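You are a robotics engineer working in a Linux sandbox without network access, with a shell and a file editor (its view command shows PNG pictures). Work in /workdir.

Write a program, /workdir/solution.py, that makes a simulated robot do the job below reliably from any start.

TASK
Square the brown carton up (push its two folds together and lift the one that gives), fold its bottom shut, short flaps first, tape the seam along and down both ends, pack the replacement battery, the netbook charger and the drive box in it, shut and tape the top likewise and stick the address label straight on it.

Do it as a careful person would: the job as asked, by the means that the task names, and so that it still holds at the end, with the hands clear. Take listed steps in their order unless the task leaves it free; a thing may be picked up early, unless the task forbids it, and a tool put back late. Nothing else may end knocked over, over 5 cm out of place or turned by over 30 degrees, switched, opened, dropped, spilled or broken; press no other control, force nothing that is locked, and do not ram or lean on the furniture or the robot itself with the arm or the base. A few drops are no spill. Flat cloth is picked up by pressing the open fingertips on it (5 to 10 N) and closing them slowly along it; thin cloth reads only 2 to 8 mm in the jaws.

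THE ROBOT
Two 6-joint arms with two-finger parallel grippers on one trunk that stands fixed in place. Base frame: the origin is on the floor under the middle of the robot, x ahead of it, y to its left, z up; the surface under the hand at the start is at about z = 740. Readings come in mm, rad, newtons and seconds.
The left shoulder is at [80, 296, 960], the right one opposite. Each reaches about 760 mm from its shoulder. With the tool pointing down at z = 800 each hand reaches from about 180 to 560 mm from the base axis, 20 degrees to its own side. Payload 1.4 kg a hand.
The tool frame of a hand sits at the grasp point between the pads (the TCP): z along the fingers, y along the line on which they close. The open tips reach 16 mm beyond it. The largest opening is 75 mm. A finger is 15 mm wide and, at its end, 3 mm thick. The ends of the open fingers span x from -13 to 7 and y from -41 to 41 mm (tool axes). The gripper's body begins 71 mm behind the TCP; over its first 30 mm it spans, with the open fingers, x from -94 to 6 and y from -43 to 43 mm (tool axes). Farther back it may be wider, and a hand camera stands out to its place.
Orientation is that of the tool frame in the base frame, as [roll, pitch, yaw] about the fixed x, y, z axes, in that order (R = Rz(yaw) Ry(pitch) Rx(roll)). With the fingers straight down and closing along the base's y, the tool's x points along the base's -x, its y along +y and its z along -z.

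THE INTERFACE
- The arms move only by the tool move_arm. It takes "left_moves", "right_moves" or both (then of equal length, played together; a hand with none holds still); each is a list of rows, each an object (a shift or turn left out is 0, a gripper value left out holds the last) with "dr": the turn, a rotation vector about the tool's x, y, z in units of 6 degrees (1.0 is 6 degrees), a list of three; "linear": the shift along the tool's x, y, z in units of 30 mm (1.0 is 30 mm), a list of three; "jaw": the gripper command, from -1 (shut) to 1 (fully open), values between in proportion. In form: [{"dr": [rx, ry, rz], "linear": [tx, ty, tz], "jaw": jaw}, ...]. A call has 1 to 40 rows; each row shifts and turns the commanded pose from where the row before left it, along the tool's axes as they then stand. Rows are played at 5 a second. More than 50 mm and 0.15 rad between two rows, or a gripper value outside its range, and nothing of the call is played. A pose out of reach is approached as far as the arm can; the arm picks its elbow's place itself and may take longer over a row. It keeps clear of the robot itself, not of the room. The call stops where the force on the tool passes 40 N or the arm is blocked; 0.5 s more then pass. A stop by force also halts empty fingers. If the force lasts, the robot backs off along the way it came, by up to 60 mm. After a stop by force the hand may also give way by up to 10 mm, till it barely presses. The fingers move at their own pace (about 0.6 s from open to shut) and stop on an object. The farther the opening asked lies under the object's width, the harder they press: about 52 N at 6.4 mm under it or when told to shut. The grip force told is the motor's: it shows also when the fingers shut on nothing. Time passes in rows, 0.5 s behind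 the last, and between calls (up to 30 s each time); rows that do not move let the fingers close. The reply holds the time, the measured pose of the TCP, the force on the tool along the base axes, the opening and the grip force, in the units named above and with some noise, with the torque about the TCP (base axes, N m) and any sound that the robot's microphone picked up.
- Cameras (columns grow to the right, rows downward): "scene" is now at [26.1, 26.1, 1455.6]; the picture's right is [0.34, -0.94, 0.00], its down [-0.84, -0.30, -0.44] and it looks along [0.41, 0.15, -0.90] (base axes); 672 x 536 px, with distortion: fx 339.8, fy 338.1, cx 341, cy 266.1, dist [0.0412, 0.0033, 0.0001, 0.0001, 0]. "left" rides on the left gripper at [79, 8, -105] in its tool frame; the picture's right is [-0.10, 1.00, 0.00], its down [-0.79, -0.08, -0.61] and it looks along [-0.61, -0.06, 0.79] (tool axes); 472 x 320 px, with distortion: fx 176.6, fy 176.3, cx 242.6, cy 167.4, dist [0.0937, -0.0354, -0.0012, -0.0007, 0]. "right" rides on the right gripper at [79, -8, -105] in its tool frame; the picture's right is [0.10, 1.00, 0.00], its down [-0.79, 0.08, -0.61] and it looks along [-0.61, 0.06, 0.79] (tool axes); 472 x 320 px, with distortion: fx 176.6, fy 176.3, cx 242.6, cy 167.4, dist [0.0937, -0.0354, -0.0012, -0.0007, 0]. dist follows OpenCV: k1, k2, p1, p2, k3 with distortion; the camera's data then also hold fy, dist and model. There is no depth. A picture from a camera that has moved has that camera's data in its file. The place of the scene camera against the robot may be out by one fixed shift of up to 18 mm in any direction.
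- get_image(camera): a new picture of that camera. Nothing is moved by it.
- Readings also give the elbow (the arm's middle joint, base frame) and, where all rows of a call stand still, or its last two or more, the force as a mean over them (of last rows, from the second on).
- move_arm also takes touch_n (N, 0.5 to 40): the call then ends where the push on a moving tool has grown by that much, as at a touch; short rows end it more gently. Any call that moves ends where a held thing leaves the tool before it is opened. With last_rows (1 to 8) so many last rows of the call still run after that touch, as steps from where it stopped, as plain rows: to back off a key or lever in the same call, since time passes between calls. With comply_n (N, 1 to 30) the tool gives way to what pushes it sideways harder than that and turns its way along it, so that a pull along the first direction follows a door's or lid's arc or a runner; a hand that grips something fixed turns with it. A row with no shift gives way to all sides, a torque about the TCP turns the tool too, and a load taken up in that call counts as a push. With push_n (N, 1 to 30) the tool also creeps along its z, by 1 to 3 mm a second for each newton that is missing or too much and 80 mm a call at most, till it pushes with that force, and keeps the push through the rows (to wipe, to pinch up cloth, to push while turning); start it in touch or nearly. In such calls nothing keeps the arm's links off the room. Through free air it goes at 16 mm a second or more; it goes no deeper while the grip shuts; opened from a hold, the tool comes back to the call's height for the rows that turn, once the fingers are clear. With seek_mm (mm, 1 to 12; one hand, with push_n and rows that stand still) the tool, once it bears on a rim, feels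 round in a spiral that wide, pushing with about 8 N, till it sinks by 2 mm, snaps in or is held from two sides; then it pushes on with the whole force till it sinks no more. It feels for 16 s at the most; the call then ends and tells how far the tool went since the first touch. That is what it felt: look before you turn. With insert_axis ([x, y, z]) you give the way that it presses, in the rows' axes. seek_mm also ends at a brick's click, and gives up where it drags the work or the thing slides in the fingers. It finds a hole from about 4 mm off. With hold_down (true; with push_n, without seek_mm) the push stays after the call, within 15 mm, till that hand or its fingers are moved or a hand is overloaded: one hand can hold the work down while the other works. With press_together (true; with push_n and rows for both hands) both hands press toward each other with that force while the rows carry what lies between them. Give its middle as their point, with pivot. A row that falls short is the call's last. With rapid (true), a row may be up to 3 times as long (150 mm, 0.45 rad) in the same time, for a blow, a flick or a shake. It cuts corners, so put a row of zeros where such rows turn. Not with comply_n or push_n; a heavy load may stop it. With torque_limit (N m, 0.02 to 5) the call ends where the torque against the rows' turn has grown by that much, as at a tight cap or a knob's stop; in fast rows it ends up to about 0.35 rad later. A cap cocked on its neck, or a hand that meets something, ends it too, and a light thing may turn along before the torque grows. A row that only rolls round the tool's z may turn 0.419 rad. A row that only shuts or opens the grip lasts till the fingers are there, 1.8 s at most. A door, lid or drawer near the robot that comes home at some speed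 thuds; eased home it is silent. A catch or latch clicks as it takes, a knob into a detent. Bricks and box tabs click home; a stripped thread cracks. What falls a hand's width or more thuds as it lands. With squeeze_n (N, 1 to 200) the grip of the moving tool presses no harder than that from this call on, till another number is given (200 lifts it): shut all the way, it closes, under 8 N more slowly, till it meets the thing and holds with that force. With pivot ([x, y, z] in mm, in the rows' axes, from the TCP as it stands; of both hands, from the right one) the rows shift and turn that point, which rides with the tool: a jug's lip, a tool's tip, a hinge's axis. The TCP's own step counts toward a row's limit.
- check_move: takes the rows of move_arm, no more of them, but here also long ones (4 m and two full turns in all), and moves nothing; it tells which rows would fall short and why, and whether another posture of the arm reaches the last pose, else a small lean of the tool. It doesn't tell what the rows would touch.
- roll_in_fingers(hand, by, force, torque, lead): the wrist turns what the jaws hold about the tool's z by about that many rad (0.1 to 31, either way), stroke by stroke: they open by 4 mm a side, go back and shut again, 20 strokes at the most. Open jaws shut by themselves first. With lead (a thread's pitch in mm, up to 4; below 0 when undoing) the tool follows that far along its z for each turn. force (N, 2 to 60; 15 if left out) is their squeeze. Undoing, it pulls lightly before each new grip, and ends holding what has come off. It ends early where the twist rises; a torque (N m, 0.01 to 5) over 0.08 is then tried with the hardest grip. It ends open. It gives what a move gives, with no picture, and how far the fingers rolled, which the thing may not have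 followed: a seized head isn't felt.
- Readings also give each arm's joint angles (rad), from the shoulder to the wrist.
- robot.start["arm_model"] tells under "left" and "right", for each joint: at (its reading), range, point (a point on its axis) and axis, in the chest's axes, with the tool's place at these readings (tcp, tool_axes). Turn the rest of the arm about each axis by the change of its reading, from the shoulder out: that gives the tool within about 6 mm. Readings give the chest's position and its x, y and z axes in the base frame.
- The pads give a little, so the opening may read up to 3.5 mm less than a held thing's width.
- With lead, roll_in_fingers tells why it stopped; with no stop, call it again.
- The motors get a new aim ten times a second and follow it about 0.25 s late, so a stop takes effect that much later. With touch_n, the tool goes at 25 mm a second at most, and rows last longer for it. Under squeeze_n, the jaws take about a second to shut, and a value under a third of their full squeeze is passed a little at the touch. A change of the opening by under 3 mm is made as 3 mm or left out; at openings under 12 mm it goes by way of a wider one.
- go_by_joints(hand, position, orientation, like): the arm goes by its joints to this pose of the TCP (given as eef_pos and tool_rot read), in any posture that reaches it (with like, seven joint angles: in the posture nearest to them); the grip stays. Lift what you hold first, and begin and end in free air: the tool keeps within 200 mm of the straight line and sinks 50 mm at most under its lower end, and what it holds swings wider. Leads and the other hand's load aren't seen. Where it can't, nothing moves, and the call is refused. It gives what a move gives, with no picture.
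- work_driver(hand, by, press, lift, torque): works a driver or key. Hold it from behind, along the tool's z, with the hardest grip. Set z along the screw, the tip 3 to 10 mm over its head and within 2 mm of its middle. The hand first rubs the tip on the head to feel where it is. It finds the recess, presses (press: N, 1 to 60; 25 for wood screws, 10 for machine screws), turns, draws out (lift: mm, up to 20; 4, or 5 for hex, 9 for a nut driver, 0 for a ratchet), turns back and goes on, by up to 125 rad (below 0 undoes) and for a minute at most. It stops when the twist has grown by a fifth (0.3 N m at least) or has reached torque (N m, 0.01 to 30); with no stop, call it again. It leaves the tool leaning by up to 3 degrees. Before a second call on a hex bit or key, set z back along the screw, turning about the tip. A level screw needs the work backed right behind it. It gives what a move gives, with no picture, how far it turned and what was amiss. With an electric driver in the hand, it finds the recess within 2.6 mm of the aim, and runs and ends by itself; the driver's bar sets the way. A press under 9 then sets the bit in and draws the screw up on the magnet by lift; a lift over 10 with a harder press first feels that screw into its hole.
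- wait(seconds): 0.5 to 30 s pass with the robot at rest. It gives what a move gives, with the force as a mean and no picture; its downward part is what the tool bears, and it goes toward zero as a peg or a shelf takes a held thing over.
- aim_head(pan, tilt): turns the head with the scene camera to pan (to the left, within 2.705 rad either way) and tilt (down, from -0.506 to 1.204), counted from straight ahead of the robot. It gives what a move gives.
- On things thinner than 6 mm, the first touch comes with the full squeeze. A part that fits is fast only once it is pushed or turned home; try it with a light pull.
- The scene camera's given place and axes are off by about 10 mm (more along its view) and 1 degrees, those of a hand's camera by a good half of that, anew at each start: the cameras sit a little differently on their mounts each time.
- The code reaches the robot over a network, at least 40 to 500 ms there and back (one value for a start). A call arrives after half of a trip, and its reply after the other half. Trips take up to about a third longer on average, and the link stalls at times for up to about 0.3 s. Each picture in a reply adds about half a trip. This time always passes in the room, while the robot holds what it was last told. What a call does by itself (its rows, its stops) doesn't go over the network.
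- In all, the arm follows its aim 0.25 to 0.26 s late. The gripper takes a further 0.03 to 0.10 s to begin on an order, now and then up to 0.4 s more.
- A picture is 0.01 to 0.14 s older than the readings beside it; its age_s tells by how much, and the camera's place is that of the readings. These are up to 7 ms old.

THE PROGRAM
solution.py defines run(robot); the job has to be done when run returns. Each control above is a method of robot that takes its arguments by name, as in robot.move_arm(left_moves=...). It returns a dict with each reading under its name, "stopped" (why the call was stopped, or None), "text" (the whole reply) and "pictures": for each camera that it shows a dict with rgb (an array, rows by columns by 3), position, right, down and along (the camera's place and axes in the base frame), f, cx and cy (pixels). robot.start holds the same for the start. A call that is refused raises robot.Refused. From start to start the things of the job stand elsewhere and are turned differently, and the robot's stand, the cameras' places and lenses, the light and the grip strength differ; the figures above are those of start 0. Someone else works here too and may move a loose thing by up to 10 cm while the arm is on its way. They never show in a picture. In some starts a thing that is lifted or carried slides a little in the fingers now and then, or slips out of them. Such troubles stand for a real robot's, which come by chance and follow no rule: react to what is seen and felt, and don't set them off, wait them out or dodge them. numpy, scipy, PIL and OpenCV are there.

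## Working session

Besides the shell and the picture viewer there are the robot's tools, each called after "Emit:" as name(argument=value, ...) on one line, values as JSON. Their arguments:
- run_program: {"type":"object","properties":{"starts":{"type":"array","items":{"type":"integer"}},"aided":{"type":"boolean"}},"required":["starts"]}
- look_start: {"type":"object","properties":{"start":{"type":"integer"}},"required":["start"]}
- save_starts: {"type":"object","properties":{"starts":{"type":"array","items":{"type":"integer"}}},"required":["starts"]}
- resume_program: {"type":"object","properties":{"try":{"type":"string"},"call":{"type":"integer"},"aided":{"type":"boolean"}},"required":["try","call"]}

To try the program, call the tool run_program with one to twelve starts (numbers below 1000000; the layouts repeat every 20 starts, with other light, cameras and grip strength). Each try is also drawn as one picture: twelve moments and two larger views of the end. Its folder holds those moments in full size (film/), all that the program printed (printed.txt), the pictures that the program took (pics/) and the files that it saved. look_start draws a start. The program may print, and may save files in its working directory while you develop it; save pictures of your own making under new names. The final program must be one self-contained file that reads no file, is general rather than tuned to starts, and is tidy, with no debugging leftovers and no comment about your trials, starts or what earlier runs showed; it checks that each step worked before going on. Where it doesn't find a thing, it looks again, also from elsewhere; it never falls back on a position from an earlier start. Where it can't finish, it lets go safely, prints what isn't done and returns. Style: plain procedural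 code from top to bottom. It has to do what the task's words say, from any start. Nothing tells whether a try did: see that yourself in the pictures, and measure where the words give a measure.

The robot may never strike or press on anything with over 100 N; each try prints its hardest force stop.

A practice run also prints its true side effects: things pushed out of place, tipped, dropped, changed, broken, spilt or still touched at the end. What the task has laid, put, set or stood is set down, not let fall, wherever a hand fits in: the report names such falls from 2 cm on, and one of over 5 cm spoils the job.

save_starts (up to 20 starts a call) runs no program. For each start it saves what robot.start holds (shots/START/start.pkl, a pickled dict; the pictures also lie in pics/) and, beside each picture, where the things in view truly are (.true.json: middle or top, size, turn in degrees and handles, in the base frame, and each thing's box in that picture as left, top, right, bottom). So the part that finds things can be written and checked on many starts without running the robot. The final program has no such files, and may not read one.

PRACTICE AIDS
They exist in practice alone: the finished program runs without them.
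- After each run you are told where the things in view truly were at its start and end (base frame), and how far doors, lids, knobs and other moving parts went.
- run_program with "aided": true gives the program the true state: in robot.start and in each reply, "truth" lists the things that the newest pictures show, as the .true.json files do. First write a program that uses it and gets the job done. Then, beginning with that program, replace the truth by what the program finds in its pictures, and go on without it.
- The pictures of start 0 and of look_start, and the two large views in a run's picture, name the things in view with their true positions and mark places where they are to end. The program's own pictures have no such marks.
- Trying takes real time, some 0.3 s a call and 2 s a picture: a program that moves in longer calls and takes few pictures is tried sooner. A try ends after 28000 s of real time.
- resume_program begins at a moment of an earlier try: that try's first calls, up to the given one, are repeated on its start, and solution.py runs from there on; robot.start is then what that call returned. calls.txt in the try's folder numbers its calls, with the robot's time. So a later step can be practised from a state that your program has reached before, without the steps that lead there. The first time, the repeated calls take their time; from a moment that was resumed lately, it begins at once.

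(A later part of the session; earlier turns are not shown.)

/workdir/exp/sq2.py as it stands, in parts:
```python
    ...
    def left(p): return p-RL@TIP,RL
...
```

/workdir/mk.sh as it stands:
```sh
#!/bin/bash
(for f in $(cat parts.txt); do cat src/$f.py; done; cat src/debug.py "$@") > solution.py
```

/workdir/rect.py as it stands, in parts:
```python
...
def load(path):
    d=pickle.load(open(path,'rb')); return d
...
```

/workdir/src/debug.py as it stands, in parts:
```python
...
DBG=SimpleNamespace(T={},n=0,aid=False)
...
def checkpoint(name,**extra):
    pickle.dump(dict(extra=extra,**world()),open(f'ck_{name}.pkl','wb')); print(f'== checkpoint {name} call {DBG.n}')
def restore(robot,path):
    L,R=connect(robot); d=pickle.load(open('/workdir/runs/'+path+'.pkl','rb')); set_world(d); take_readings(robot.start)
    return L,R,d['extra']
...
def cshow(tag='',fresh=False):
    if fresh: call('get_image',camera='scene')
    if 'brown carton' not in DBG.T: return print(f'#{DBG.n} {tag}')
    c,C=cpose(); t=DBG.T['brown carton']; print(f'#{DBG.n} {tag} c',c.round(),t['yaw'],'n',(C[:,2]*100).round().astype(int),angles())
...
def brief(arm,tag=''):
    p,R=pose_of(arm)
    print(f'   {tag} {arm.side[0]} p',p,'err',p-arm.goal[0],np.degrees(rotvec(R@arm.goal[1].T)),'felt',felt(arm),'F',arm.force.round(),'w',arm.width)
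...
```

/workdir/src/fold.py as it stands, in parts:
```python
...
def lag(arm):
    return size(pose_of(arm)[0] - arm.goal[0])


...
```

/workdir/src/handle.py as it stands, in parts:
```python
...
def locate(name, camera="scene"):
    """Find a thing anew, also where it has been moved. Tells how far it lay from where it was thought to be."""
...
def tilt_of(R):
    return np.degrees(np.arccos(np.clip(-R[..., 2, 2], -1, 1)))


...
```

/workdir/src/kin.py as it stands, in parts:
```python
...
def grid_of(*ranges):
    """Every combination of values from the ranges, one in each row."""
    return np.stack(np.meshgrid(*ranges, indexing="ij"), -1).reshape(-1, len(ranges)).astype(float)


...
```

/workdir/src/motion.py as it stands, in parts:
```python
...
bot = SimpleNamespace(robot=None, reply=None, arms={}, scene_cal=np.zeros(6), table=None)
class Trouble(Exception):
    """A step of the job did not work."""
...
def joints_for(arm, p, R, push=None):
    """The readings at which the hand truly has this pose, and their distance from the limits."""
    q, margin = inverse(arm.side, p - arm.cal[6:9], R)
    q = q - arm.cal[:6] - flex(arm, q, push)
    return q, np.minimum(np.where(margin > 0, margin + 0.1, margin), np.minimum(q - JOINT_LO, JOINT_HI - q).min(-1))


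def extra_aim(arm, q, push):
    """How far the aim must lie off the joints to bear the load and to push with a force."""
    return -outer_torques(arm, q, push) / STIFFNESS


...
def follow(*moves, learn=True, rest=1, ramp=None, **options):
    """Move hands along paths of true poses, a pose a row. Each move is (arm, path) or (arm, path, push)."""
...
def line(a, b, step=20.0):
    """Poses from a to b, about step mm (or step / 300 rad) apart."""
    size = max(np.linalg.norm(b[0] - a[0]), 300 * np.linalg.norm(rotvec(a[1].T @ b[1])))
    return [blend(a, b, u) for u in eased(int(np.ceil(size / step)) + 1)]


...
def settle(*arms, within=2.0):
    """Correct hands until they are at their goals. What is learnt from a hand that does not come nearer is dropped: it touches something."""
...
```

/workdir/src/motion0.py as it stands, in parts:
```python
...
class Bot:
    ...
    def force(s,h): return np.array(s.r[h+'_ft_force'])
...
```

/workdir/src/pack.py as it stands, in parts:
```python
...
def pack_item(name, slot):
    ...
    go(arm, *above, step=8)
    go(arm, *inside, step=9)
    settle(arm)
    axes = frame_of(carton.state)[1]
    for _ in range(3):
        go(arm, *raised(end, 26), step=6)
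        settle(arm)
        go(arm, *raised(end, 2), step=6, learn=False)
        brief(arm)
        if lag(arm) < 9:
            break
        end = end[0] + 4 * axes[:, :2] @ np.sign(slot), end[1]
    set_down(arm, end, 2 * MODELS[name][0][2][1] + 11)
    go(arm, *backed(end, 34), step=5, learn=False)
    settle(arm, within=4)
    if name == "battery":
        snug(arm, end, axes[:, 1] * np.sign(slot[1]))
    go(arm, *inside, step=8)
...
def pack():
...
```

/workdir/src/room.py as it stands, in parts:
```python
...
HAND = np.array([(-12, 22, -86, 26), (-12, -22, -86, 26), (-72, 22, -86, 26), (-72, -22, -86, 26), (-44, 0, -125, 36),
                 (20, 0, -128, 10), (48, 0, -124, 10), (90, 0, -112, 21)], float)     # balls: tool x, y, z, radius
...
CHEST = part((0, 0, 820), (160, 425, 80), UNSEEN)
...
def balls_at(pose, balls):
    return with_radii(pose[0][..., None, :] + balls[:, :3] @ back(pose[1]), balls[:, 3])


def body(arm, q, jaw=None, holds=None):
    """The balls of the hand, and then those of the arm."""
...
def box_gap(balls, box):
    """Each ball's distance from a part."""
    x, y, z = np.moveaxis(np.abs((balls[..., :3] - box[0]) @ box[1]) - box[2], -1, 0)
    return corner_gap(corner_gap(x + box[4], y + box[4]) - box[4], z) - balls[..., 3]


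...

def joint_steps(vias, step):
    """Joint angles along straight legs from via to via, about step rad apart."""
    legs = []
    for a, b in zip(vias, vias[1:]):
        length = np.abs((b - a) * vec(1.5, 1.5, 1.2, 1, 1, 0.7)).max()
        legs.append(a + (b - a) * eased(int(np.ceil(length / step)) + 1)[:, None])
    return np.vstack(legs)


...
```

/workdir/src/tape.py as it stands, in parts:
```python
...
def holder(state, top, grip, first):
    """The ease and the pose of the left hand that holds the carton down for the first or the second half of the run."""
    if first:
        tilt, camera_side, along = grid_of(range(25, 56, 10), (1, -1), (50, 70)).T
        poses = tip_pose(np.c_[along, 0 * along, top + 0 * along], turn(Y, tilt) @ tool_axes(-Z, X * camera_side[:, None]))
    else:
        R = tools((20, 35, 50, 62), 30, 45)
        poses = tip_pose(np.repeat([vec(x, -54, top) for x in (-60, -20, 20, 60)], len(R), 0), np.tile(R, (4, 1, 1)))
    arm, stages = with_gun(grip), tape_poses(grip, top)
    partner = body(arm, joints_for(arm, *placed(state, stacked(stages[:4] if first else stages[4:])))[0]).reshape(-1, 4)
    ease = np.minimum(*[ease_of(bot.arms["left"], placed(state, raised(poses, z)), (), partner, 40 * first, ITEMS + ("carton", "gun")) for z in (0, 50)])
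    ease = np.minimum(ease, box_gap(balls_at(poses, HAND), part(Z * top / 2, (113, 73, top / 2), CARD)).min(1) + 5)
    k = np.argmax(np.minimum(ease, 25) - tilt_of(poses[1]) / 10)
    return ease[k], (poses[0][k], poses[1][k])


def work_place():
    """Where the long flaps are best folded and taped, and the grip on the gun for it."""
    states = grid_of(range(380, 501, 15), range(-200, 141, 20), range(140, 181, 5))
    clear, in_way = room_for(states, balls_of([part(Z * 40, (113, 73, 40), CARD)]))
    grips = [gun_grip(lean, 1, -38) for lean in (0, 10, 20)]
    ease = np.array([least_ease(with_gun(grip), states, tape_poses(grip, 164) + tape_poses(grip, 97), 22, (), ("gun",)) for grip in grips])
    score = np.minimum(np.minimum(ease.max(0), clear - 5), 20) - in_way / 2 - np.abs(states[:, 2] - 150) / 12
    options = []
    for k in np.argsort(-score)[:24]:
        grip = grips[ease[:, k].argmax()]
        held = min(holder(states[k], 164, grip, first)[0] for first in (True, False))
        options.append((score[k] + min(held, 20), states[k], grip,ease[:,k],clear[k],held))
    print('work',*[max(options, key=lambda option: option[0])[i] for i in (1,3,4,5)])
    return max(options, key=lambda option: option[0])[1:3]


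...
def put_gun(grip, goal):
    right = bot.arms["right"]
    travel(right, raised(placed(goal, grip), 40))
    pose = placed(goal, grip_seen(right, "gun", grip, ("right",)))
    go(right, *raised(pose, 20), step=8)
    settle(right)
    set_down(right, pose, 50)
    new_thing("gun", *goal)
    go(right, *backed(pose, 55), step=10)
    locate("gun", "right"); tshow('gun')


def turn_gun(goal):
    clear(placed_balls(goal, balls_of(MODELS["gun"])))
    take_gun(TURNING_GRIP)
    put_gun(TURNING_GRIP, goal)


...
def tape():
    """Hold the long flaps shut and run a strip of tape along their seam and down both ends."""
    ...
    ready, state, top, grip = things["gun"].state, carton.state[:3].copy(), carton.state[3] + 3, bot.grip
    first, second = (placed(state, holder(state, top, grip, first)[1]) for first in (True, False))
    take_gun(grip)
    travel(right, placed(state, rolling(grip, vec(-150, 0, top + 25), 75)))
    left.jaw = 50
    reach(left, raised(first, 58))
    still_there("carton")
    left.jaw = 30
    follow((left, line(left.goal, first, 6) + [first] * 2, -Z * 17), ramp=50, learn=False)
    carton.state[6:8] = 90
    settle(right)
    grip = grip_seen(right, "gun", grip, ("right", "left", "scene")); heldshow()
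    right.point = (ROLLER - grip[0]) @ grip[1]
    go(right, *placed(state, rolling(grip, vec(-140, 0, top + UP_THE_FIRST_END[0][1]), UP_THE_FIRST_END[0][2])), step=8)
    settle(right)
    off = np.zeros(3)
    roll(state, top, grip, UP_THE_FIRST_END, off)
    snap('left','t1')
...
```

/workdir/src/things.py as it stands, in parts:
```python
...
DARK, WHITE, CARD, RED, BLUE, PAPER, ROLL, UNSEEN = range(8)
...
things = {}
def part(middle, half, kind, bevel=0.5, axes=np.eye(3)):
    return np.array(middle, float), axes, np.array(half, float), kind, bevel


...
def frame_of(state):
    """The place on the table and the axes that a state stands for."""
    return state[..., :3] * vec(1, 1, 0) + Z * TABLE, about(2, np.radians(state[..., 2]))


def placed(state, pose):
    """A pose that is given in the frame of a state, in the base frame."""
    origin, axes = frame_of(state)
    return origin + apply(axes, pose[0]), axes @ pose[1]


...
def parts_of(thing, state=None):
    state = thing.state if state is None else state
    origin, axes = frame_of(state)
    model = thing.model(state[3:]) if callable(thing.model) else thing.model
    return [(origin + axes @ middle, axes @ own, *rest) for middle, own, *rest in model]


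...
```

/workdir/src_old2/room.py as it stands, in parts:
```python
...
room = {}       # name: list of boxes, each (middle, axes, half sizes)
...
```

Emit:
resume_program(try="060_start33", call=570, aided=true)

```text
start 33: the program crashed; ended at 1913 s after 310 calls; force stops 0; side effects: spares carton back top is still touched; spares carton front top is still touched; tape gun is still touched; picture: runs/069_start33/film.png
truly, at the start (base frame, mm): brown carton middle [249.0, 105.0, 742.0], turned -74.0 degrees; replacement battery middle [371.0, 323.0, 749.0], turned 168.0 degrees; brown carton inside top [211.0, 94.0, 813.0], turned -74.0 degrees; netbook charger middle [498.0, 48.0, 754.0], turned 109.0 degrees; drive box middle [516.0, 206.0, 751.0], turned 175.0 degrees; address label middle [506.0, -178.0, 815.0], turned -98.0 degrees; brown carton back wall middle [287.0, -30.0, 751.0], turned to 178.0 degrees (shut 90.0, open 0.0); brown carton back bottom flap middle [209.0, -52.0, 751.0], turned to 0.0 degrees (shut 90.0, open 0.0); brown carton back top flap middle [366.0, -8.0, 751.0], turned to 0.0 degrees (shut 90.0, open 0.0); brown carton left top flap middle [313.0, 165.0, 748.0], turned to 0.0 degrees (shut 90.0, open 0.0); brown carton front bottom flap middle [171.0, 83.0, 742.0], turned to 0.0 degrees (shut 90.0, open 0.0); brown carton left wall middle [238.0, 143.0, 748.0], turned to 2.0 degrees (shut 90.0, open 0.0); brown carton front top flap middle [328.0, 127.0, 742.0], turned to 0.0 degrees (shut 90.0, open 0.0); brown carton left bottom flap middle [164.0, 122.0, 748.0], turned to 0.0 degrees (shut 90.0, open 0.0); label feeder middle [531.0, -182.0, 777.0], turned -98.0 degrees; red tape gun middle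 [460.0, -357.0, 769.0], turned 2.0 degrees
truly, at the end (base frame, mm): brown carton middle [377.0, 94.0, 787.0], turned -11.0 degrees; address label middle [506.0, -178.0, 815.0], turned -98.0 degrees; brown carton left top flap middle [290.0, 38.0, 830.0], turned to 88.4 degrees (shut 90.0, open 0.0); brown carton front top flap middle [371.0, 62.0, 849.0], turned to 63.2 degrees (shut 90.0, open 0.0); brown carton back top flap middle [358.0, -15.0, 846.0], turned to 68.9 degrees (shut 90.0, open 0.0); red tape gun middle [534.0, -5.0, 915.0], turned -63.0 degrees; brown carton left wall middle [255.0, 45.0, 787.0], turned to 88.7 degrees (shut 90.0, open 0.0); brown carton back wall middle [352.0, -48.0, 787.0], turned to 91.3 degrees (shut 90.0, open 0.0); brown carton right top flap middle [439.0, 7.0, 830.0], turned to 88.7 degrees (shut 90.0, open 0.0); brown carton right wall middle [474.0, 1.0, 787.0], turned to 88.7 degrees (shut 90.0, open 0.0); carton leaflet middle [699.0, 118.0, 873.0], turned -92.0 degrees; label feeder middle [531.0, -182.0, 777.0], turned -98.0 degrees
truly, parts that move: brown carton back wall turns from 90 (shut) to 0 (open) degrees: 178 at the start, 91.3 to 178 on the way, 91.3 at the end; brown carton back bottom flap turns from 90 (shut) to 0 (open) degrees: 0 at the start, 0 to 90.3 on the way, 90 at the end; brown carton back top flap turns from 90 (shut) to 0 (open) degrees: 0 at the start, -3.7 to 90.3 on the way, 68.9 at the end; brown carton left top flap turns from 90 (shut) to 0 (open) degrees: 0 at the start, -4.9 to 146.7 on the way, 88.4 at the end; brown carton front bottom flap turns from 90 (shut) to 0 (open) degrees: 0 at the start, 0 to 90.3 on the way, 90 at the end; brown carton left wall turns from 90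 (shut) to 0 (open) degrees: 2 at the start, 2 to 88.7 on the way, 88.7 at the end; brown carton front top flap turns from 90 (shut) to 0 (open) degrees: 0 at the start, -0.1 to 90.3 on the way, 63.2 at the end; brown carton left bottom flap turns from 90 (shut) to 0 (open) degrees: 0 at the start, 0 to 90 on the way, 89.7 at the end
424.  12. 787.] -11.0 n [  0   0 100] btf:4 ftf:14 ltf:88 lw:88 rtf:83
     [-1.3 -6.6 -1.9] [ 2. -2.  1.] [ 0.9  7.  -0.4] [ 2. -1. -1.]
#805 lg34 c [424.  12. 787.] -11.0 n [  0   0 100] btf:5 ftf:31 ltf:88 lw:88 rtf:83
     [-0.9 -6.1 -4.8] [-0. -2.  3.] [ 0.6  5.7 -0.1] [ 2. -0. -1.]
#808 lg55 c [424.  12. 787.] -11.0 n [  0   0 100] btf:5 ftf:51 ltf:88 lw:88 rtf:85
     [-0.8 -4.9 -7.6] [-1. -3.  4.] [ 0.5  4.6 -0.3] [ 2. -0.  0.]
#816 off c [424.  14. 787.] -11.0 n [  0   0 100] ftf:51 ltf:88 lw:88 rtf:86
#825 lg15 c [424.  14. 787.] -11.0 n [  0   0 100] btf:18 ftf:51 ltf:88 lw:88 rtf:86
     [ 1.3  6.5 -2.1] [0. 2. 2.] [-1.2 -6.9 -0. ] [-1.  0. -2.]
#829 lg34 c [424.  14. 787.] -11.0 n [  0   0 100] btf:35 ftf:51 ltf:88 lw:88 rtf:86
     [ 1.3  5.2 -4.5] [2. 1. 2.] [-0.8 -5.2 -0.2] [-1.  1. -1.]
#832 lg55 c [424.  14. 787.] -11.0 n [  0   0 100] btf:58 ftf:51 ltf:88 lw:88 rtf:88
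     [ 0.4  1.9 -5.1] [ 2.  3. -0.] [-0.6 -3.8 -0.3] [-0.  1. -1.]
#840 off c [424.  13. 787.] -11.0 n [  0   0 100] btf:51 ftf:51 ltf:88 lw:88 rtf:87
   fit carton scene 0.63 0.64 0.64 0.64 [426.8  18.  168.5  94.   82.3  88.3  50.5  46.8  -1.5]
#846 long c [424.  13. 787.] -11.0 n [  0   0 100] btf:51 ftf:51 ltf:88 lw:88 rtf:87
== checkpoint o call 846
take gun right 21.8
  [865] left hand out of reach, approached as far as the arm can: row 2 (row 2: the arm would meet the robot's body; short by 10.0 mm and 0.035 rad)
   in hand gun ('right', 'left', 'scene') [0.8 0.7 0.7] [-6.3  0.1  2.8 -0.2  0.8 -0.2]
      centre [ 585.1  -16.7 1006.8] true [583.0, -21.0, 1008.0] z [-19.5 -98.1  -1.5] roller [573.5 -12.2 857.6] {'yaw': -10.0, 'tilt': 90, 'foot_top_z': [843.0, 1172.0], 'handles': [[542.0, -13.0, 1093.0]]}
   (-134, -50) [ 2.  1. -9.] [0. 2. 2.]
   (-126, -50) [  1.  -0. -12.] [2. 3. 4.]
  [880] heard: rip
   (-125, -50) [ 37.   2. -13.] [4. 2. 3.]
Traceback (most recent call last):
  File "solution.py", line 2149, in run
    tape(); cshow('taped',True); checkpoint('p')
    ~~~~^^
  File "solution.py", line 1848, in tape
    roll(state, top, grip, UP_THE_FIRST_END, off)
    ~~~~^^^^^^^^^^^^^^^^^^^^^^^^^^^^^^^^^^^^^^^^^
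  File "solution.py", line 1822, in roll
    raise Trouble("the tape gun ran off its way")
<run_path>.Trouble: the tape gun ran off its way
```

```bash
cd /workdir && grep -n "lg15" runs/069_start33/printed.txt | head -1; head -42 runs/069_start33/printed.txt | cut -c1-170 | grep -v "fit "; cat src/survey.py
```

```text
47:#801 lg15 c [424.  12. 787.] -11.0 n [  0   0 100] btf:4 ftf:14 ltf:88 lw:88 rtf:83
drag [392.3  47.6 180. ] [400.   20.  247.5] left -1.0 1.0 0.0 0.0 102 9
#586 dragged c [398.  20. 788.] 67.0 n [  0  -1 100] lw:88
    l p [332.4  48.2 883.1] err [-0.1  0.3 -0.9] [-0.1  0.2 -0.4] felt [0.  0.  0.1] F [ 5. -4. -0.] w 2.7
pack battery [-0. 32.] left [np.float64(7.0), np.float64(4.0), np.float64(7.0), np.float64(-385.0)]
take battery left 45.8
   in hand battery ('left',) [0.8] [ 1.2 -0.2  3.7  0.1 -4.1 -0.5]
    l p [420.2  -2.  777.7] err [ 2.9 -1.6  5.1] [-0.4 -0.4  0.4] felt [ 0.2 -0.9 -1.8] F [-1.  1.  2.] w 45.8
   s0 l p [377.9  15.1 797.6] err [-1.2 -0.2 -0.4] [0.1 0.4 0.5] felt [0.1 0.1 0. ] F [-6.  5.  1.] w 0.0
   s1 l p [383.7  12.5 771.5] err [ 4.5 -2.8  3.5] [-0.5 -1.5 -0.6] felt [-0.7 -0.1 -0.7] F [-1. -0.  4.] w 0.0
   s2 l p [418.5   2.  767.1] err [ 7.4 -0.2 -4.8] [-0.4 -1.1  1.1] felt [0.  1.2 3.6] F [ 4. -4. -3.] w 0.0
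#634 out c [405.  16. 787.] 69.0 n [  0   0 100] lw:88
   true in carton [ 3.9 57.6 16. ] -111.0 0
pack charger [-58. -13.] left [np.float64(7.0), np.float64(9.0), np.float64(7.0), np.float64(-504.0)]
take charger left 39.7
   in hand charger ('left',) [1.] [ 2.5 -0.1  2.4 -0.  -0.7 -0.1]
    l p [416.8  70.1 776.2] err [ 4.2 -3.1  5.3] [-1.1 -1.   0.4] felt [-0.   0.9 -1.5] F [ 0. -1.  1.] w 39.7
#672 out c [402.  10. 787.] 70.0 n [  0   0 100] lw:88
   true in carton [-44.5 -12.3  21. ] -109.0 0
pack drive box [ 50. -18.] left [np.float64(6.0), np.float64(-75.0), np.float64(6.0), np.float64(-480.0)]
take drive box left 54.8
   in hand drive box ('left',) [0.9] [ 0.9  0.2 -0.3 -0.  -0.4  0.1]
    l p [374.2 -29.9 786.6] err [ 1.  -3.6 11. ] [-0.8 -0.6  0.1] felt [-0.3 -0.4 -3.4] F [0. 2. 3.] w 54.8
    l p [372.7 -35.6 792.5] err [ 4.6 -6.8 17. ] [-2.1 -1.5  0. ] felt [-0.7 -0.2 -5. ] F [-0.  2.  3.] w 54.8
    l p [369.2 -37.3 792.6] err [ 6.2 -6.  17. ] [-2.1 -2.2 -0.9] felt [-1.1 -0.4 -4.9] F [ 2. -0.  2.] w 54.8
#721 out c [396.  -1. 787.] 69.0 n [  0   0 100] lw:88
   true in carton [ 66.5 -22.9  18. ] 70.0 0
#725 packed c [396.  -1. 787.] 69.0 n [  0   0 100] lw:88
== checkpoint m call 725
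tools 28 [ 5.  0. -9.] [-9.  0. -5.] [-5. -0. -9.] [ 9.  0. -5.]
#748 sh140 c [396.  -1. 787.] 69.0 n [  0   0 100] ltf:146 lw:88 rtf:138
     [138.3 140. ] [ 1.7  3.1 -5. ] [ 3. -3.  4.] [-0.8 -2.5 -1.8] [-0.  2.  1.]
#750 sh148 c [396.  -1. 787.] 69.0 n [  0   0 100] ltf:146 lw:88 rtf:138
     [140.7 143.1] [ 2.5  3.9 -6.4] [ 2. -7.  9.] [-1.1 -4.2 -1.7] [3. 8. 3.]
#752 sh148 c [396.  -1. 787.] 69.0 n [  0   0 100] ltf:146 lw:88 rtf:138
     [140.7 144.1] [ 2.5  4.  -6.4] [ 2. -7.  9.] [-0.9 -5.1 -2.6] [2. 7. 3.]
#756 off c [396.  -1. 787.] 69.0 n [  0   0 100] ltf:88 lw:88 rtf:83
#761 short c [396.  -1. 787.] 69.0 n [  0   0 100] ltf:88 lw:88 rtf:83
== checkpoint n call 761
drag [397.2   2.8 249.3] [425.  20. 170.] right 1.0 1.0 20.0 0.0 111 10
#780 dragged c [424.  11. 788.] -10.0 n [  0   0 100] ltf:88 lw:88 rtf:83

# ---------------------------------------------------------------- getting to know the table and the arms

# Where each thing may lie at the start: the ranges of x and y, and the turns to try.
PLACES = {"leaflet": ((640, 950), (-80, 380), range(-102, -77, 3)),
          "feeder": ((450, 830), (-420, 120), range(-132, -47, 7)),
          "gun": ((280, 660), (-640, -160), range(-35, 46, 5)),
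          "carton": ((180, 580), (-240, 200), range(-126, -53, 3)),
          "drive box": ((170, 730), (-300, 520), range(0, 180, 12)),
          "battery": ((170, 730), (-300, 520), range(0, 180, 6)),
          "charger": ((170, 730), (-300, 520), range(0, 180, 12))}
MOUNT = {side: (vec(79, 8 * s, -105), axes_of(vec(-0.10 * s, 1, 0), vec(-0.79, -0.08 * s, -0.61), vec(-0.61, -0.06 * s, 0.79)))
         for side, s in zip(SIDES, (1, -1))}
APEXES = np.array([(5.5, 39.5, 16), (5.5, -39.5, 16)])       # the open fingertips as a hand's camera sees them
ARM_SPREAD = np.r_[np.radians([1, 1, 1.2, 3, 1.5, 1.5]), 8, 8, 6, 6, 6, 6, np.radians([0.7, 0.7, 0.7])]
SCENE_SPREAD = np.r_[13, 13, 13, np.radians([1, 1, 1])]
NUDGE_SPREAD = np.r_[0.7, 0.7, 0.7, np.radians([0.12, 0.12, 0.12])]


def find_all():
    """Find every thing in the scene picture, turning the head for those that don't show."""
    found = []
    for pan, tilt in ((0, 1.0), (0.35, 0.9), (-0.35, 0.9), (0, 0.75)):
        call("aim_head", pan=pan, tilt=tilt)
        view = look("scene")
        for name in [name for name in PLACES if name not in found]:
            thing = new_thing(name, 0, 0, 0)
            if search(view, thing, *PLACES[name]) > 0.42:
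                adjust([view], [thing], [(thing.state, thing.state.copy(), 15.0)])
                found.append(name)
            else:
                del things[name]
        if len(found) == len(PLACES):
            if pan or tilt != 1.0:
                call("aim_head", pan=0, tilt=1.0)
                view = look("scene")
            return view
    raise Trouble("not found: " + ", ".join(name for name in PLACES if name not in found))


def in_sight(arm, pose, targets):
    """Which targets the hand's camera sees from each pose, past the fingers, and how far away they are."""
    (p, R), (position, axes) = pose, MOUNT[arm.side]
    d = (targets - (p + R @ position)[..., None, :]) @ (R @ axes)
    u, v = np.abs(d[..., 0]) / np.maximum(d[..., 2], 1), d[..., 1] / np.maximum(d[..., 2], 1)
    return (u < 1.05) & (v > -0.75) & ((v < -0.05) | ((u > 0.35 + v * 1.1) & (v < 0.6))), size(d)


def survey_poses(arm, targets, count):
    """Poses that differ much in their joint angles and that all show many of the targets."""
    q = np.random.default_rng(1).uniform([-0.3, -0.1, 0.6, -0.3, 0.6, -1.8], [1.3, 1.1, 2.1, 1.4, 2.55, 1.8], (12000, 6))
    p, R = true_pose(arm.side, q, arm.cal)
    seen, far = in_sight(arm, (p, R), targets)
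    worth = (seen * np.minimum(1, 330 / far)).sum(1) * (ease_of(arm, (p, R)) > 40) * (p[:, 2] > 850)
    best = np.argsort(-worth)[:250]
    chosen = [best[0]]
    while len(chosen) < count:
        apart = size((q[best, None] - q[chosen]) * vec(2, 2, 2, 1.5, 1.5, 0.7)).min(1)
        chosen.append(best[np.argmax(apart * worth[best])])
    order = [chosen.pop(0)]
    while chosen:
        order.append(chosen.pop(int(np.argmin(size(q[chosen] - q[order[-1]])))))
    return list(zip(p[order], R[order]))


def align(view):
    """Nudge a hand's view so that the things lie where its picture has them."""
    (eye, axes), mask = camera_pose(view), open_pixels(view)
    sweep = np.radians(np.arange(-8, 8.1, 1.0))
    turns = np.stack(np.meshgrid(sweep, sweep, sweep[2::3]), -1).reshape(-1, 3) @ axes.T
    score = 0
    for thing in things.values():
        parts = parts_of(thing)
        points, outward, number = outline(parts, eye, max(p[2].max() for p in parts) / 5, other_parts(thing))
        points = eye + (points - eye) @ Rot.from_rotvec(turns).as_matrix()
        score = score + (contrast(view, (eye, axes), parts, points, outward, number, mask)[0]).sum(1)
    view.nudge[3:] = turns[np.argmax(score)]
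    adjust([view], list(things.values()), [(view.nudge, view.nudge.copy(), vec(12, 12, 12, 0.04, 0.04, 0.04))], (8, 6, 4, 3))


def apex_pixels(view):
    return project(view, shifted((view.position, view.axes), bot.arms[view.camera].cal[9:]), APEXES)


def seen_apexes(views):
    """Where several pictures of one hand's camera show its open fingertips."""
    bright = np.percentile([view.colours[..., 0] for view in views], 85, axis=0).astype(np.float32)
    found = []
    for at in apex_pixels(views[0]):
        grid = at + np.dstack(np.meshgrid(*[np.arange(-10, 10.1, 0.25)] * 2))
        patch = sample(bright, grid)
        labels = cv2.connectedComponents((patch < (patch.min() + np.median(patch[:40])) / 2).astype(np.uint8))[1]
        finger = grid[labels == labels[-1, patch[-1].argmin()]]
        found.append(finger[finger[:, 1] < finger[:, 1].min() + 3].mean(0))
    return np.array(found)


def calibrate(scene, series):
    """Work out the true places of the cameras, the hands and the things together, from a series of views by each hand."""
    views, shown = [scene] + sum(series, []), list(things.values())
    for view in views[1:]:
        align(view)
    free = [(bot.scene_cal, 0, SCENE_SPREAD)] + [(arm.cal, 0, ARM_SPREAD) for arm in bot.arms.values()]
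    free += [(thing.state, thing.state.copy(), 30.0) for thing in shown] + [(view.nudge, 0, NUDGE_SPREAD) for view in views[1:]]
    adjust(views, shown, free, (4, 5, 4))
    apexes = np.array([seen_apexes(one) for one in series])
    return adjust(views, shown, free, (4, 3), lambda: apexes - [apex_pixels(one[0]) for one in series])


def table_edges(view):
    """The x of the table's near edge and the y of its left edge, as far as the picture shows its wood."""
    pose, mask = camera_pose(view), open_pixels(view)
    xs, ys = np.arange(150, 620, 5.0), np.arange(600, -500, -5.0)
    pixels = project(view, pose, np.dstack(np.meshgrid(xs, ys, TABLE)))
    change = differ(sample(view.colours, pixels, 1), wood_colour(view, pose, mask))
    wood = (np.abs(change) < vec(0.6, 0.25, 0.12)).all(-1) & (sample(mask, pixels) > 0.99)
    wood = cv2.morphologyEx(wood.astype(np.uint8), cv2.MORPH_OPEN, np.ones((5, 5)))
    return np.percentile(xs[wood.argmax(1)[wood.any(1)]], 35), np.percentile(ys[wood.argmax(0)[wood.any(0)]], 65)


def on_table(points):
    """How far from the table's edges points lie."""
    return np.minimum(points[..., 0] - bot.table[0], bot.table[1] - points[..., 1])


def survey():
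    new_thing("all", 0, 0, 0, model=[part((450, 0, 0), (400, 700, 85), UNSEEN), part((800, 150, 133), (190, 300, 133), UNSEEN)])
    park(*bot.arms.values())
    del things["all"]
    scene, series = find_all(), []
    targets = [parts_of(things[name])[0][0] for name in ITEMS + ("feeder", "gun")] * 2
    origin, axes = frame_of(things["carton"].state)
    targets += [origin + axes @ vec(x, y, 5) for x in (-110, 250) for y in (-110, 110)]
    for arm in bot.arms.values():
        series.append([])
        for pose in survey_poses(arm, np.array(targets), 9):
            travel(arm, pose)
            series[-1].append(look(arm.side))
        park(arm)
    if np.median(calibrate(scene, series)) < 0.4:
        raise Trouble("the cameras' pictures don't agree")
    for arm in bot.arms.values():
        arm.goal, arm.bias = pose_of(arm), np.zeros(6)
    bot.table = table_edges(scene)
```

View /workdir/runs/069_start33/film.png

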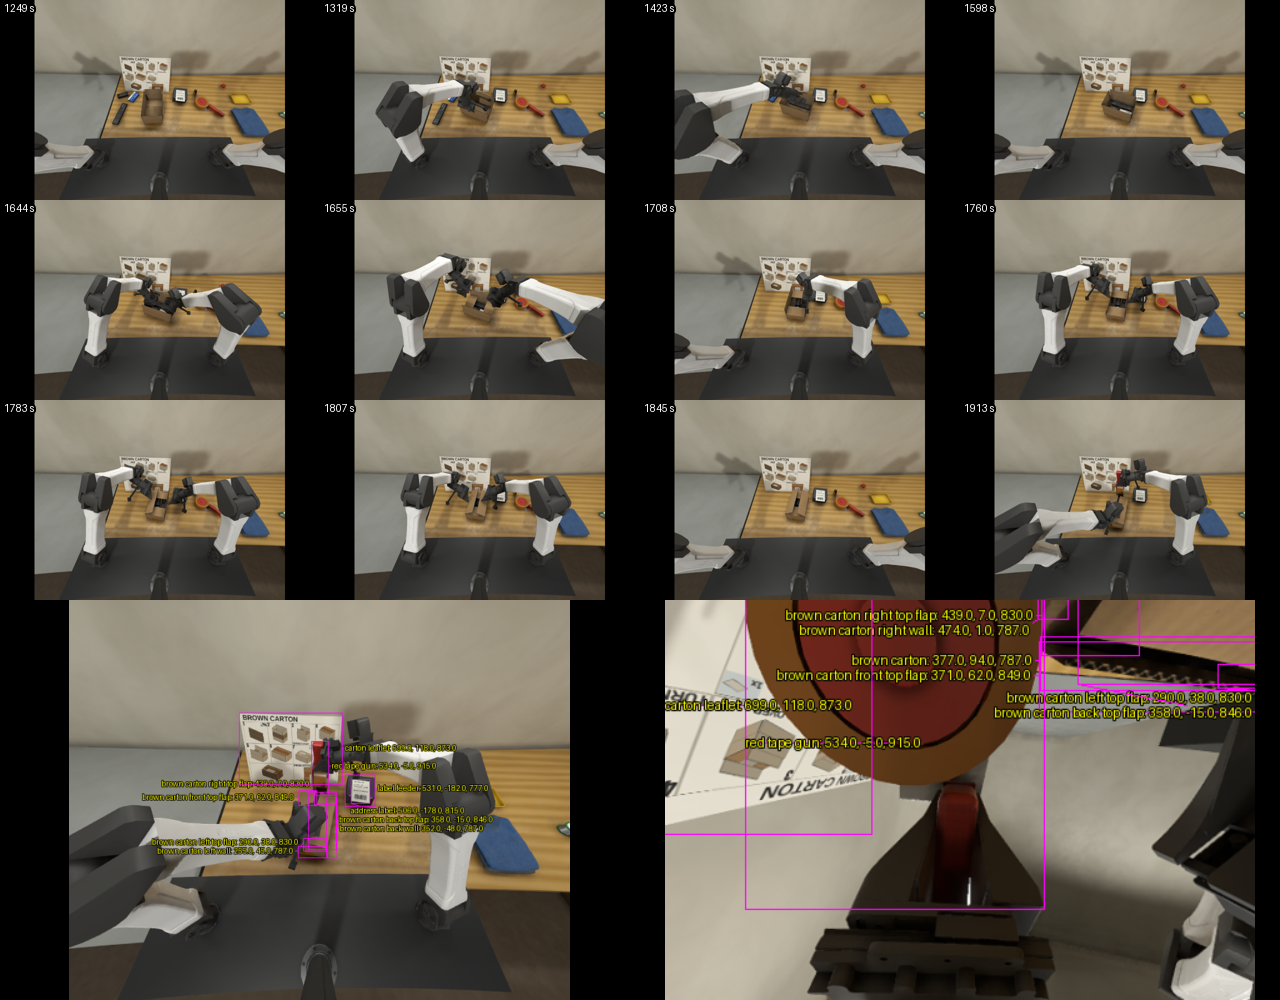

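```bash
cd /workdir && python - <<'E'
s=open('src/tape.py').read()
s=s.replace('''grid_of(range(25, 56, 10), (1, -1), (50, 70)).T''','''grid_of(range(5, 56, 10), (1, -1), (15, 30, 50, 70)).T''')
s=s.replace('''    ease = np.minimum(ease, box_gap(balls_at(poses, HAND), part(Z * top / 2, (113, 73, top / 2), CARD)).min(1) + 5)
''','''    ease = np.min([ease, box_gap(balls_at(poses, HAND), part(Z * top / 2, (113, 73, top / 2), CARD)).min(1) + 5,
                   pressing_ease(bot.arms["left"], placed(state, poses), -Z * 17)], axis=0)
''')
s=s.replace('''        held = min(holder(states[k], 164, grip, first)[0] for first in (True, False))''','''        held = min(holder(states[k], top, grip, first)[0] for first in (True, False) for top in (164, 97))''')
s=s.replace('''    settle(right)
    off = np.zeros(3)''','''    brief(right); settle(right); brief(right)
    off = np.zeros(3)''')
s=s.replace('''    follow((left, line(left.goal, first, 6) + [first] * 2, -Z * 17), ramp=50, learn=False)
''','''    stopped = follow((left, line(left.goal, first, 6) + [first] * 2, -Z * 17), ramp=50, learn=False); brief(left); print(tilt_of(first[1]),(first[0]-frame_of(state)[0])@frame_of(state)[1])
    if stopped or lag(left) > 14:
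        raise Trouble("the long flaps could not be held shut")
''')
open('src/tape.py','w').write(s)
s=open('src/room.py').read()
s=s.replace('''def joint_steps(''','''def pressing_ease(arm, pose, push):
    """How far the arm's aim stays from the chest when the hand pushes with a force. The robot refuses aims that come too near."""
    q = joints_for(arm, *pose)[0]
    return box_gap(body(arm, q + extra_aim(arm, q, push), 0), CHEST).min(-1)


def joint_steps(''')
open('src/room.py','w').write(s)
s=open('src/pack.py').read()
s=s.replace('''        brief(arm)
''','''        brief(arm); nearest(arm)
''')
open('src/pack.py','w').write(s)
open('src/debug.py','a').write('''def nearest(arm,name='carton'):
    b=body(arm,arm.q,arm.width,()); g=np.array([box_gap(b,p) for p in parts_of(things[name])]); print('     near',*['b%d/p%d:%d'%(k%g.shape[1],k//g.shape[1],g.flat[k]) for k in np.argsort(g,None)[:4]])
''')
E
cat > exp/f9.py <<'E'
def run(robot):
    L,R,_=restore(robot,'069_start33/ck_o'); DBG.aid=True
    tape(); cshow('taped',True); checkpoint('p')
    turn_gun(bot.home); locate('carton'); checkpoint('q')
E
cat > t24.py <<'E'
from off import *
E
sed -n 1,40p off.py; python - <<'E'
import pickle
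d=pickle.load(open('/workdir/runs/069_start33/ck_o.pkl','rb')); print(d['bot'].keys(), d['things']['gun']['state'], d['bot']['work'])
E
```

```text
for f in open('/workdir/parts.txt').read().split()+['debug']: exec(open(f'/workdir/src/{f}.py').read())
import sys,glob
from montage import montage
bot.arms={s:SimpleNamespace(side=s,bias=np.zeros(6),drive=np.zeros(6),cal=np.zeros(15),load=None,holds=(),push=np.zeros(3),point=TIP,jaw=40.,width=40.,q=vec(-0.95,0,1.25,1.2,np.pi/2,0)) for s in SIDES}
L,R=bot.arms['left'],bot.arms['right']
def load_view(path,camera=None,whole=True):
    d=pickle.load(open(path,'rb')); camera=camera or path[:-4].split('_')[-1]
    if whole and 'things' in d: set_world(d)
    else:
        for h,a in bot.arms.items(): vars(a).update({k:v for k,v in d['arms'][h].items() if k!='cal'})
    v=view_from({'pictures':{camera:d['p']}},camera); v.rgb=d['p']['rgb']; v.truth=d.get('truth'); return v
def drawn(view,k=2,shown=None,crop=True):
    im=cv2.resize(view.rgb[:,:,::-1],None,fx=k,fy=k,interpolation=cv2.INTER_CUBIC); mask=open_pixels(view); pose=camera_pose(view); U=[]
    cs=cv2.findContours((cv2.resize(mask,None,fx=k,fy=k)>.99).astype('u1'),cv2.RETR_LIST,cv2.CHAIN_APPROX_SIMPLE)[0]; cv2.drawContours(im,cs,-1,(255,0,255),1)
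    for t in shown or things.values():
        m=edge_marks(view,t,mask,3); e=edge_errors(view,pose,parts_of(t),m)
        for u,e_,w in zip(m.pixels+m.normal*e[:,None],e,m.weight):
            u=(u+.5)*k-.5; U.append(u); cv2.circle(im,tuple((u*16).astype(int)),14,(0,255,0) if abs(e_)<1 and w>.2 else (0,0,255),-1,cv2.LINE_AA,4)
    if crop and U: lo=np.maximum(np.min(U,0)-25,0).astype(int); hi=(np.max(U,0)+25).astype(int); im=im[lo[1]:hi[1],lo[0]:hi[0]]
    return im
def truth_of(run):
    T={}
    for f in sorted(glob.glob(f'/workdir/runs/{run}/*.pkl')):
        for t in pickle.load(open(f,'rb')).get('truth') or []: T[t['name']]=t
    return T
dict_keys(['scene_cal', 'table', 'work', 'grip', 'home']) [ 439.79524954 -389.96616099   43.87624027] [425.  20. 170.]
```

```bash
cd /workdir && cat dry.py; head -c 900 layouts.py; ls shots | tr '\n' ' '; sed -n 1,75p src/square.py
```

```text
"""dry-run solution.py without the simulator: arms go exactly to their goals, every look confirms the belief. usage: dry.py [layout]"""
import sys,pickle,glob,numpy as np,time
G={'__name__':'x'}; exec(open('solution.py').read(),G)
bot,DBG,things=G['bot'],G['DBG'],G['things']; NS=G['SimpleNamespace']
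def mk(side): return NS(side=side,bias=np.zeros(6),drive=np.zeros(6),cal=np.zeros(15),load=None,holds=(),push=np.zeros(3),point=G['TIP'],jaw=75.,width=75.,q=G['PARKED'].copy(),force=np.zeros(3))
def call(name,**a): DBG.n+=1; bot.reply={'stopped':None,'heard':'rip'}; return bot.reply
def follow(*moves,**k):
    DBG.n+=1; n=max(len(m[1]) for m in moves); wm,wg,wa,wt=99,99,99,99; bot.heard=getattr(bot,'heard',[])+['rip','snap']
    for i in range(n):
        for arm,path,*push in moves:
            if push: arm.push=np.array(push[0],float)
            arm.goal=path[min(i,len(path)-1)]; arm.q,m=G['joints_for'](arm,*arm.goal); wm=min(wm,np.degrees(m)); arm.aim=arm.goal; arm.width=max(arm.jaw,3)
        B=[G['body'](a,a.q) for a in bot.arms.values()]
        wa=min(wa,G['ball_gap'](*B).min()); wg=min(wg,*[min(G['box_gap'](b,G['CHEST']).min(),G['box_gap'](b,G['NECK']).min()) for b in B])
        wt=min([wt]+[G['thing_gap'](np.vstack(B),things[t]).min() for t in ('leaflet','feeder') if t in things])
    if wm<2 or wg<3 or wa<22 or wt<3:
        f=sys._getframe(1); names=[]
        while f and len(names)<3: names.append(f.f_code.co_name); f=f.f_back
        print(f'   !! {DBG.n} {names} {[m[0].side[0] for m in moves]} margin {wm:.0f} trunk {wg:.0f} arms {wa:.0f} fixed {wt:.0f}',np.degrees(moves[0][0].q).round() if wm<2 else '')
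def set_jaw(arm,w,**k): arm.jaw=w; arm.width=max(w,sys._getframe(1).f_locals.get('width',3))
def restore(robot,path):
    d=pickle.load(open('/workdir/runs/'+path+'.pkl','rb')); bot.arms={s:mk(s) for s in G['SIDES']}; G['set_world'](d)
    return bot.arms['left'],bot.arms['right'],d['extra']
def connect(robot):
    bot.arms={s:mk(s) for s in G['SIDES']}
    for a in bot.arms.values(): a.goal=a.aim=G['pose_of'](a)
    return bot.arms['left'],bot.arms['right']
def survey():
    exec(open('layouts.py').read(),G); G['glob']=glob; assert G['layout'](int(sys.argv[1]))
nop=lambda *a,**k:None
G.update(felt=lambda a:a.push+1e-3,call=call,follow=follow,restore=restore,set_jaw=set_jaw,connect=connect,survey=survey,look=nop,refit=lambda *a:0.7,grip_seen=lambda a,n,g,c:g,
  **{n:nop for n in 'snap checkpoint brief cshow settle tshow flapshow heldshow errs views'.split()})
if 'DRY' in G: G['DRY'](G)
DBG.dry=1; t=time.time(); G['run'](None); print('dry end, calls',DBG.n,'cpu %.0f'%(time.time()-t))
"""layouts as perceived in earlier runs"""
def layout(s):
    things.clear()
    for r in sorted(glob.glob('/workdir/runs/*_start*/ck_survey.pkl'))[::-1]:
        if int(r.split('start')[1].split('/')[0])%20==s:
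            d=pickle.load(open(r,'rb')); bot.table=d['bot']['table']
            for n,t in d['things'].items(): new_thing(n,*t['state'])
            return True
    if not os.path.exists(f'/workdir/tmp/ba{s}.pkl'): return False
    for n,st in pickle.load(open(f'/workdir/tmp/ba{s}.pkl','rb'))['states'].items(): new_thing(n.replace('flat ',''),*st)
    bot.table=(max(205,things['leaflet'].state[0]-600),things['leaflet'].state[1]+260); return True
def top_view(extra=(),label=''):
    k=.3; im=np.full((int(750*k),int(1150*k),3),255,np.uint8); px=lambda p:np.int32(np.round(np.c_[(500-p[:,1])*k,(850-p[:,0])*k]))
    cv2.polylines(im,[px(np.array([[bot.table[0],-700],[bot.table[0],bot0 1 10 11 12 13 14 15 16 17 18 19 2 3 4 5 6 7 8 9 
# ---------------------------------------------------------------- squaring the carton up and standing it on end
# In the frame of the flat or lying carton, x runs from its left fold to its right one and the flaps to be shut next
# point along -y.

CAMERA_NEAR = tool_axes(-Z, -Y)
FOLD_JAW = 50.0
OUTER_TIP = vec(0, -FOLD_JAW / 2, 16)       # the finger that bears on the right fold


def at_left_fold(x, z):
    return tip_pose(vec(x - 113, 0, z), turn(Y, -30) @ CAMERA_NEAR)


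def at_right_fold(angle, x=0.0, z=0.0):
    """The right hand at the rising fold, when the end walls stand at an angle."""
    fold = vec(110 + x, 0, z) + 140 * turn(-Y, angle)[:, 0] + np.interp(angle, [0, 90], [0, 3]) * X - np.interp(angle, [20, 90], [0, 4]) * Z
    return tip_pose(fold, turn(Y, np.interp(angle, [20, 90], [18, 3])) @ CAMERA_NEAR, OUTER_TIP)


def pinching(camera_side, hinge, angle):
    """The hand that holds a long flap whose hinge is at a place, with the fingers at an angle down from +y."""
    return backed((hinge, turn(X, -angle) @ tool_axes(Y, X * camera_side)), 35)


def fork_poses(camera_side, rim):
    """The hand before the lying carton's upper flap, with its jaws round it, closing as the carton tilts, and high up."""
    R = pinching(camera_side, Z, 50)[1]

    def at_edge(jaw):
        """The flap's edge rests on the lower pad, and the carton tilts about its far end as the jaws bend the flap."""
        bend = 50 - np.degrees(np.arctan(max(jaw - 3, 0) / 41))
        hinge = Y * (rim - HALF[2]) + turn(X, -0.9 * max(bend - 15, 0)) @ vec(0, -rim, 144.5)
        return hinge + turn(X, -max(bend, 0)) @ vec(0, -FLAP, -1.5) + turn(X, -50) @ vec(0, 25, jaw / 2), R

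    around = raised(at_edge(51), 3)
    return [backed(around, 45), around] + [at_edge(jaw) for jaw in np.linspace(32, 0, 10)] + [
        pinching(camera_side, vec(0, 40, np.hypot(rim, 146) + 30), 56)]


def landing_poses(camera_side, rim):
    """The hand that sets the hanging carton on an edge, lets it come upright about this edge and leaves, in its frame then."""
    arc = [pinching(camera_side, vec(0, -73, 0) + turn(X, 90 - angle) @ vec(0, 144.5, rim), 77) for angle in np.linspace(65, 90, 9)]
    arc = [(p + vec(0, 1.2, 0.5) * k, R) for k, (p, R) in enumerate(arc)]
    return [raised(arc[0], 34)] + arc + [raised(arc[-1], 50)]


def least_ease(arm, states, poses, jaw, touching=("table",), without=()):
    """The least ease of poses in the carton's frame, for each of its states. The carton and the items don't count."""
    return ease_of(arm, placed(states[:, None], stacked(poses)), touching, NOBODY, jaw, ITEMS + ("carton",) + without).min(1)


def room_for(states, balls):
    """How clear balls in the carton's frame are of what can't be moved, and how many items they meet, for each state."""
    balls = placed_balls(states, balls)
    return (gaps(balls, skip=ITEMS + ("carton", "table")).min(1),
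            sum(thing_gap(balls, things[name]).min(1) < 12 for name in ITEMS if name in things))


def squaring_space():
    sides = [part((-135, 0, 30), (25, 25, 30), CARD), part((272, 0, 30), (22, 25, 30), CARD), part((0, 160, 130), (113, 45, 15), CARD)]
    return balls_of(MODELS["carton"][:2] + sides + sum((lying([161, 0, 0, 0, 0, skew]) for skew in (60, 30, 0, -45)), []), 40)


def squaring_place():
    """A place near the flat carton's where it can be squared up and taken by its flap."""
    left, right = bot.arms.values()
    now = things["carton"].state
    states = now + np.vstack([np.zeros(3), grid_of(range(-120, 121, 15), range(-100, 101, 20), range(-24, 25, 12))])
    clear, in_way = room_for(states, squaring_space())
    ease = np.min([clear + 3, 55 + on_table(placed_balls(states, balls_of(MODELS["carton"][:2], 300))).min(1) * (states[:, 0] < now[0]),
                   least_ease(left, states, [at_left_fold(-8, 2)], 0),
                   least_ease(right, states, [at_right_fold(angle, 6, 8) for angle in (0, 45, 90, 138)], FOLD_JAW),
                   6 + np.maximum(least_ease(right, states, fork_poses(1, 161)[1::3], 58), least_ease(left, states, fork_poses(-1, 161)[1::3], 58))],
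                  axis=0)
```

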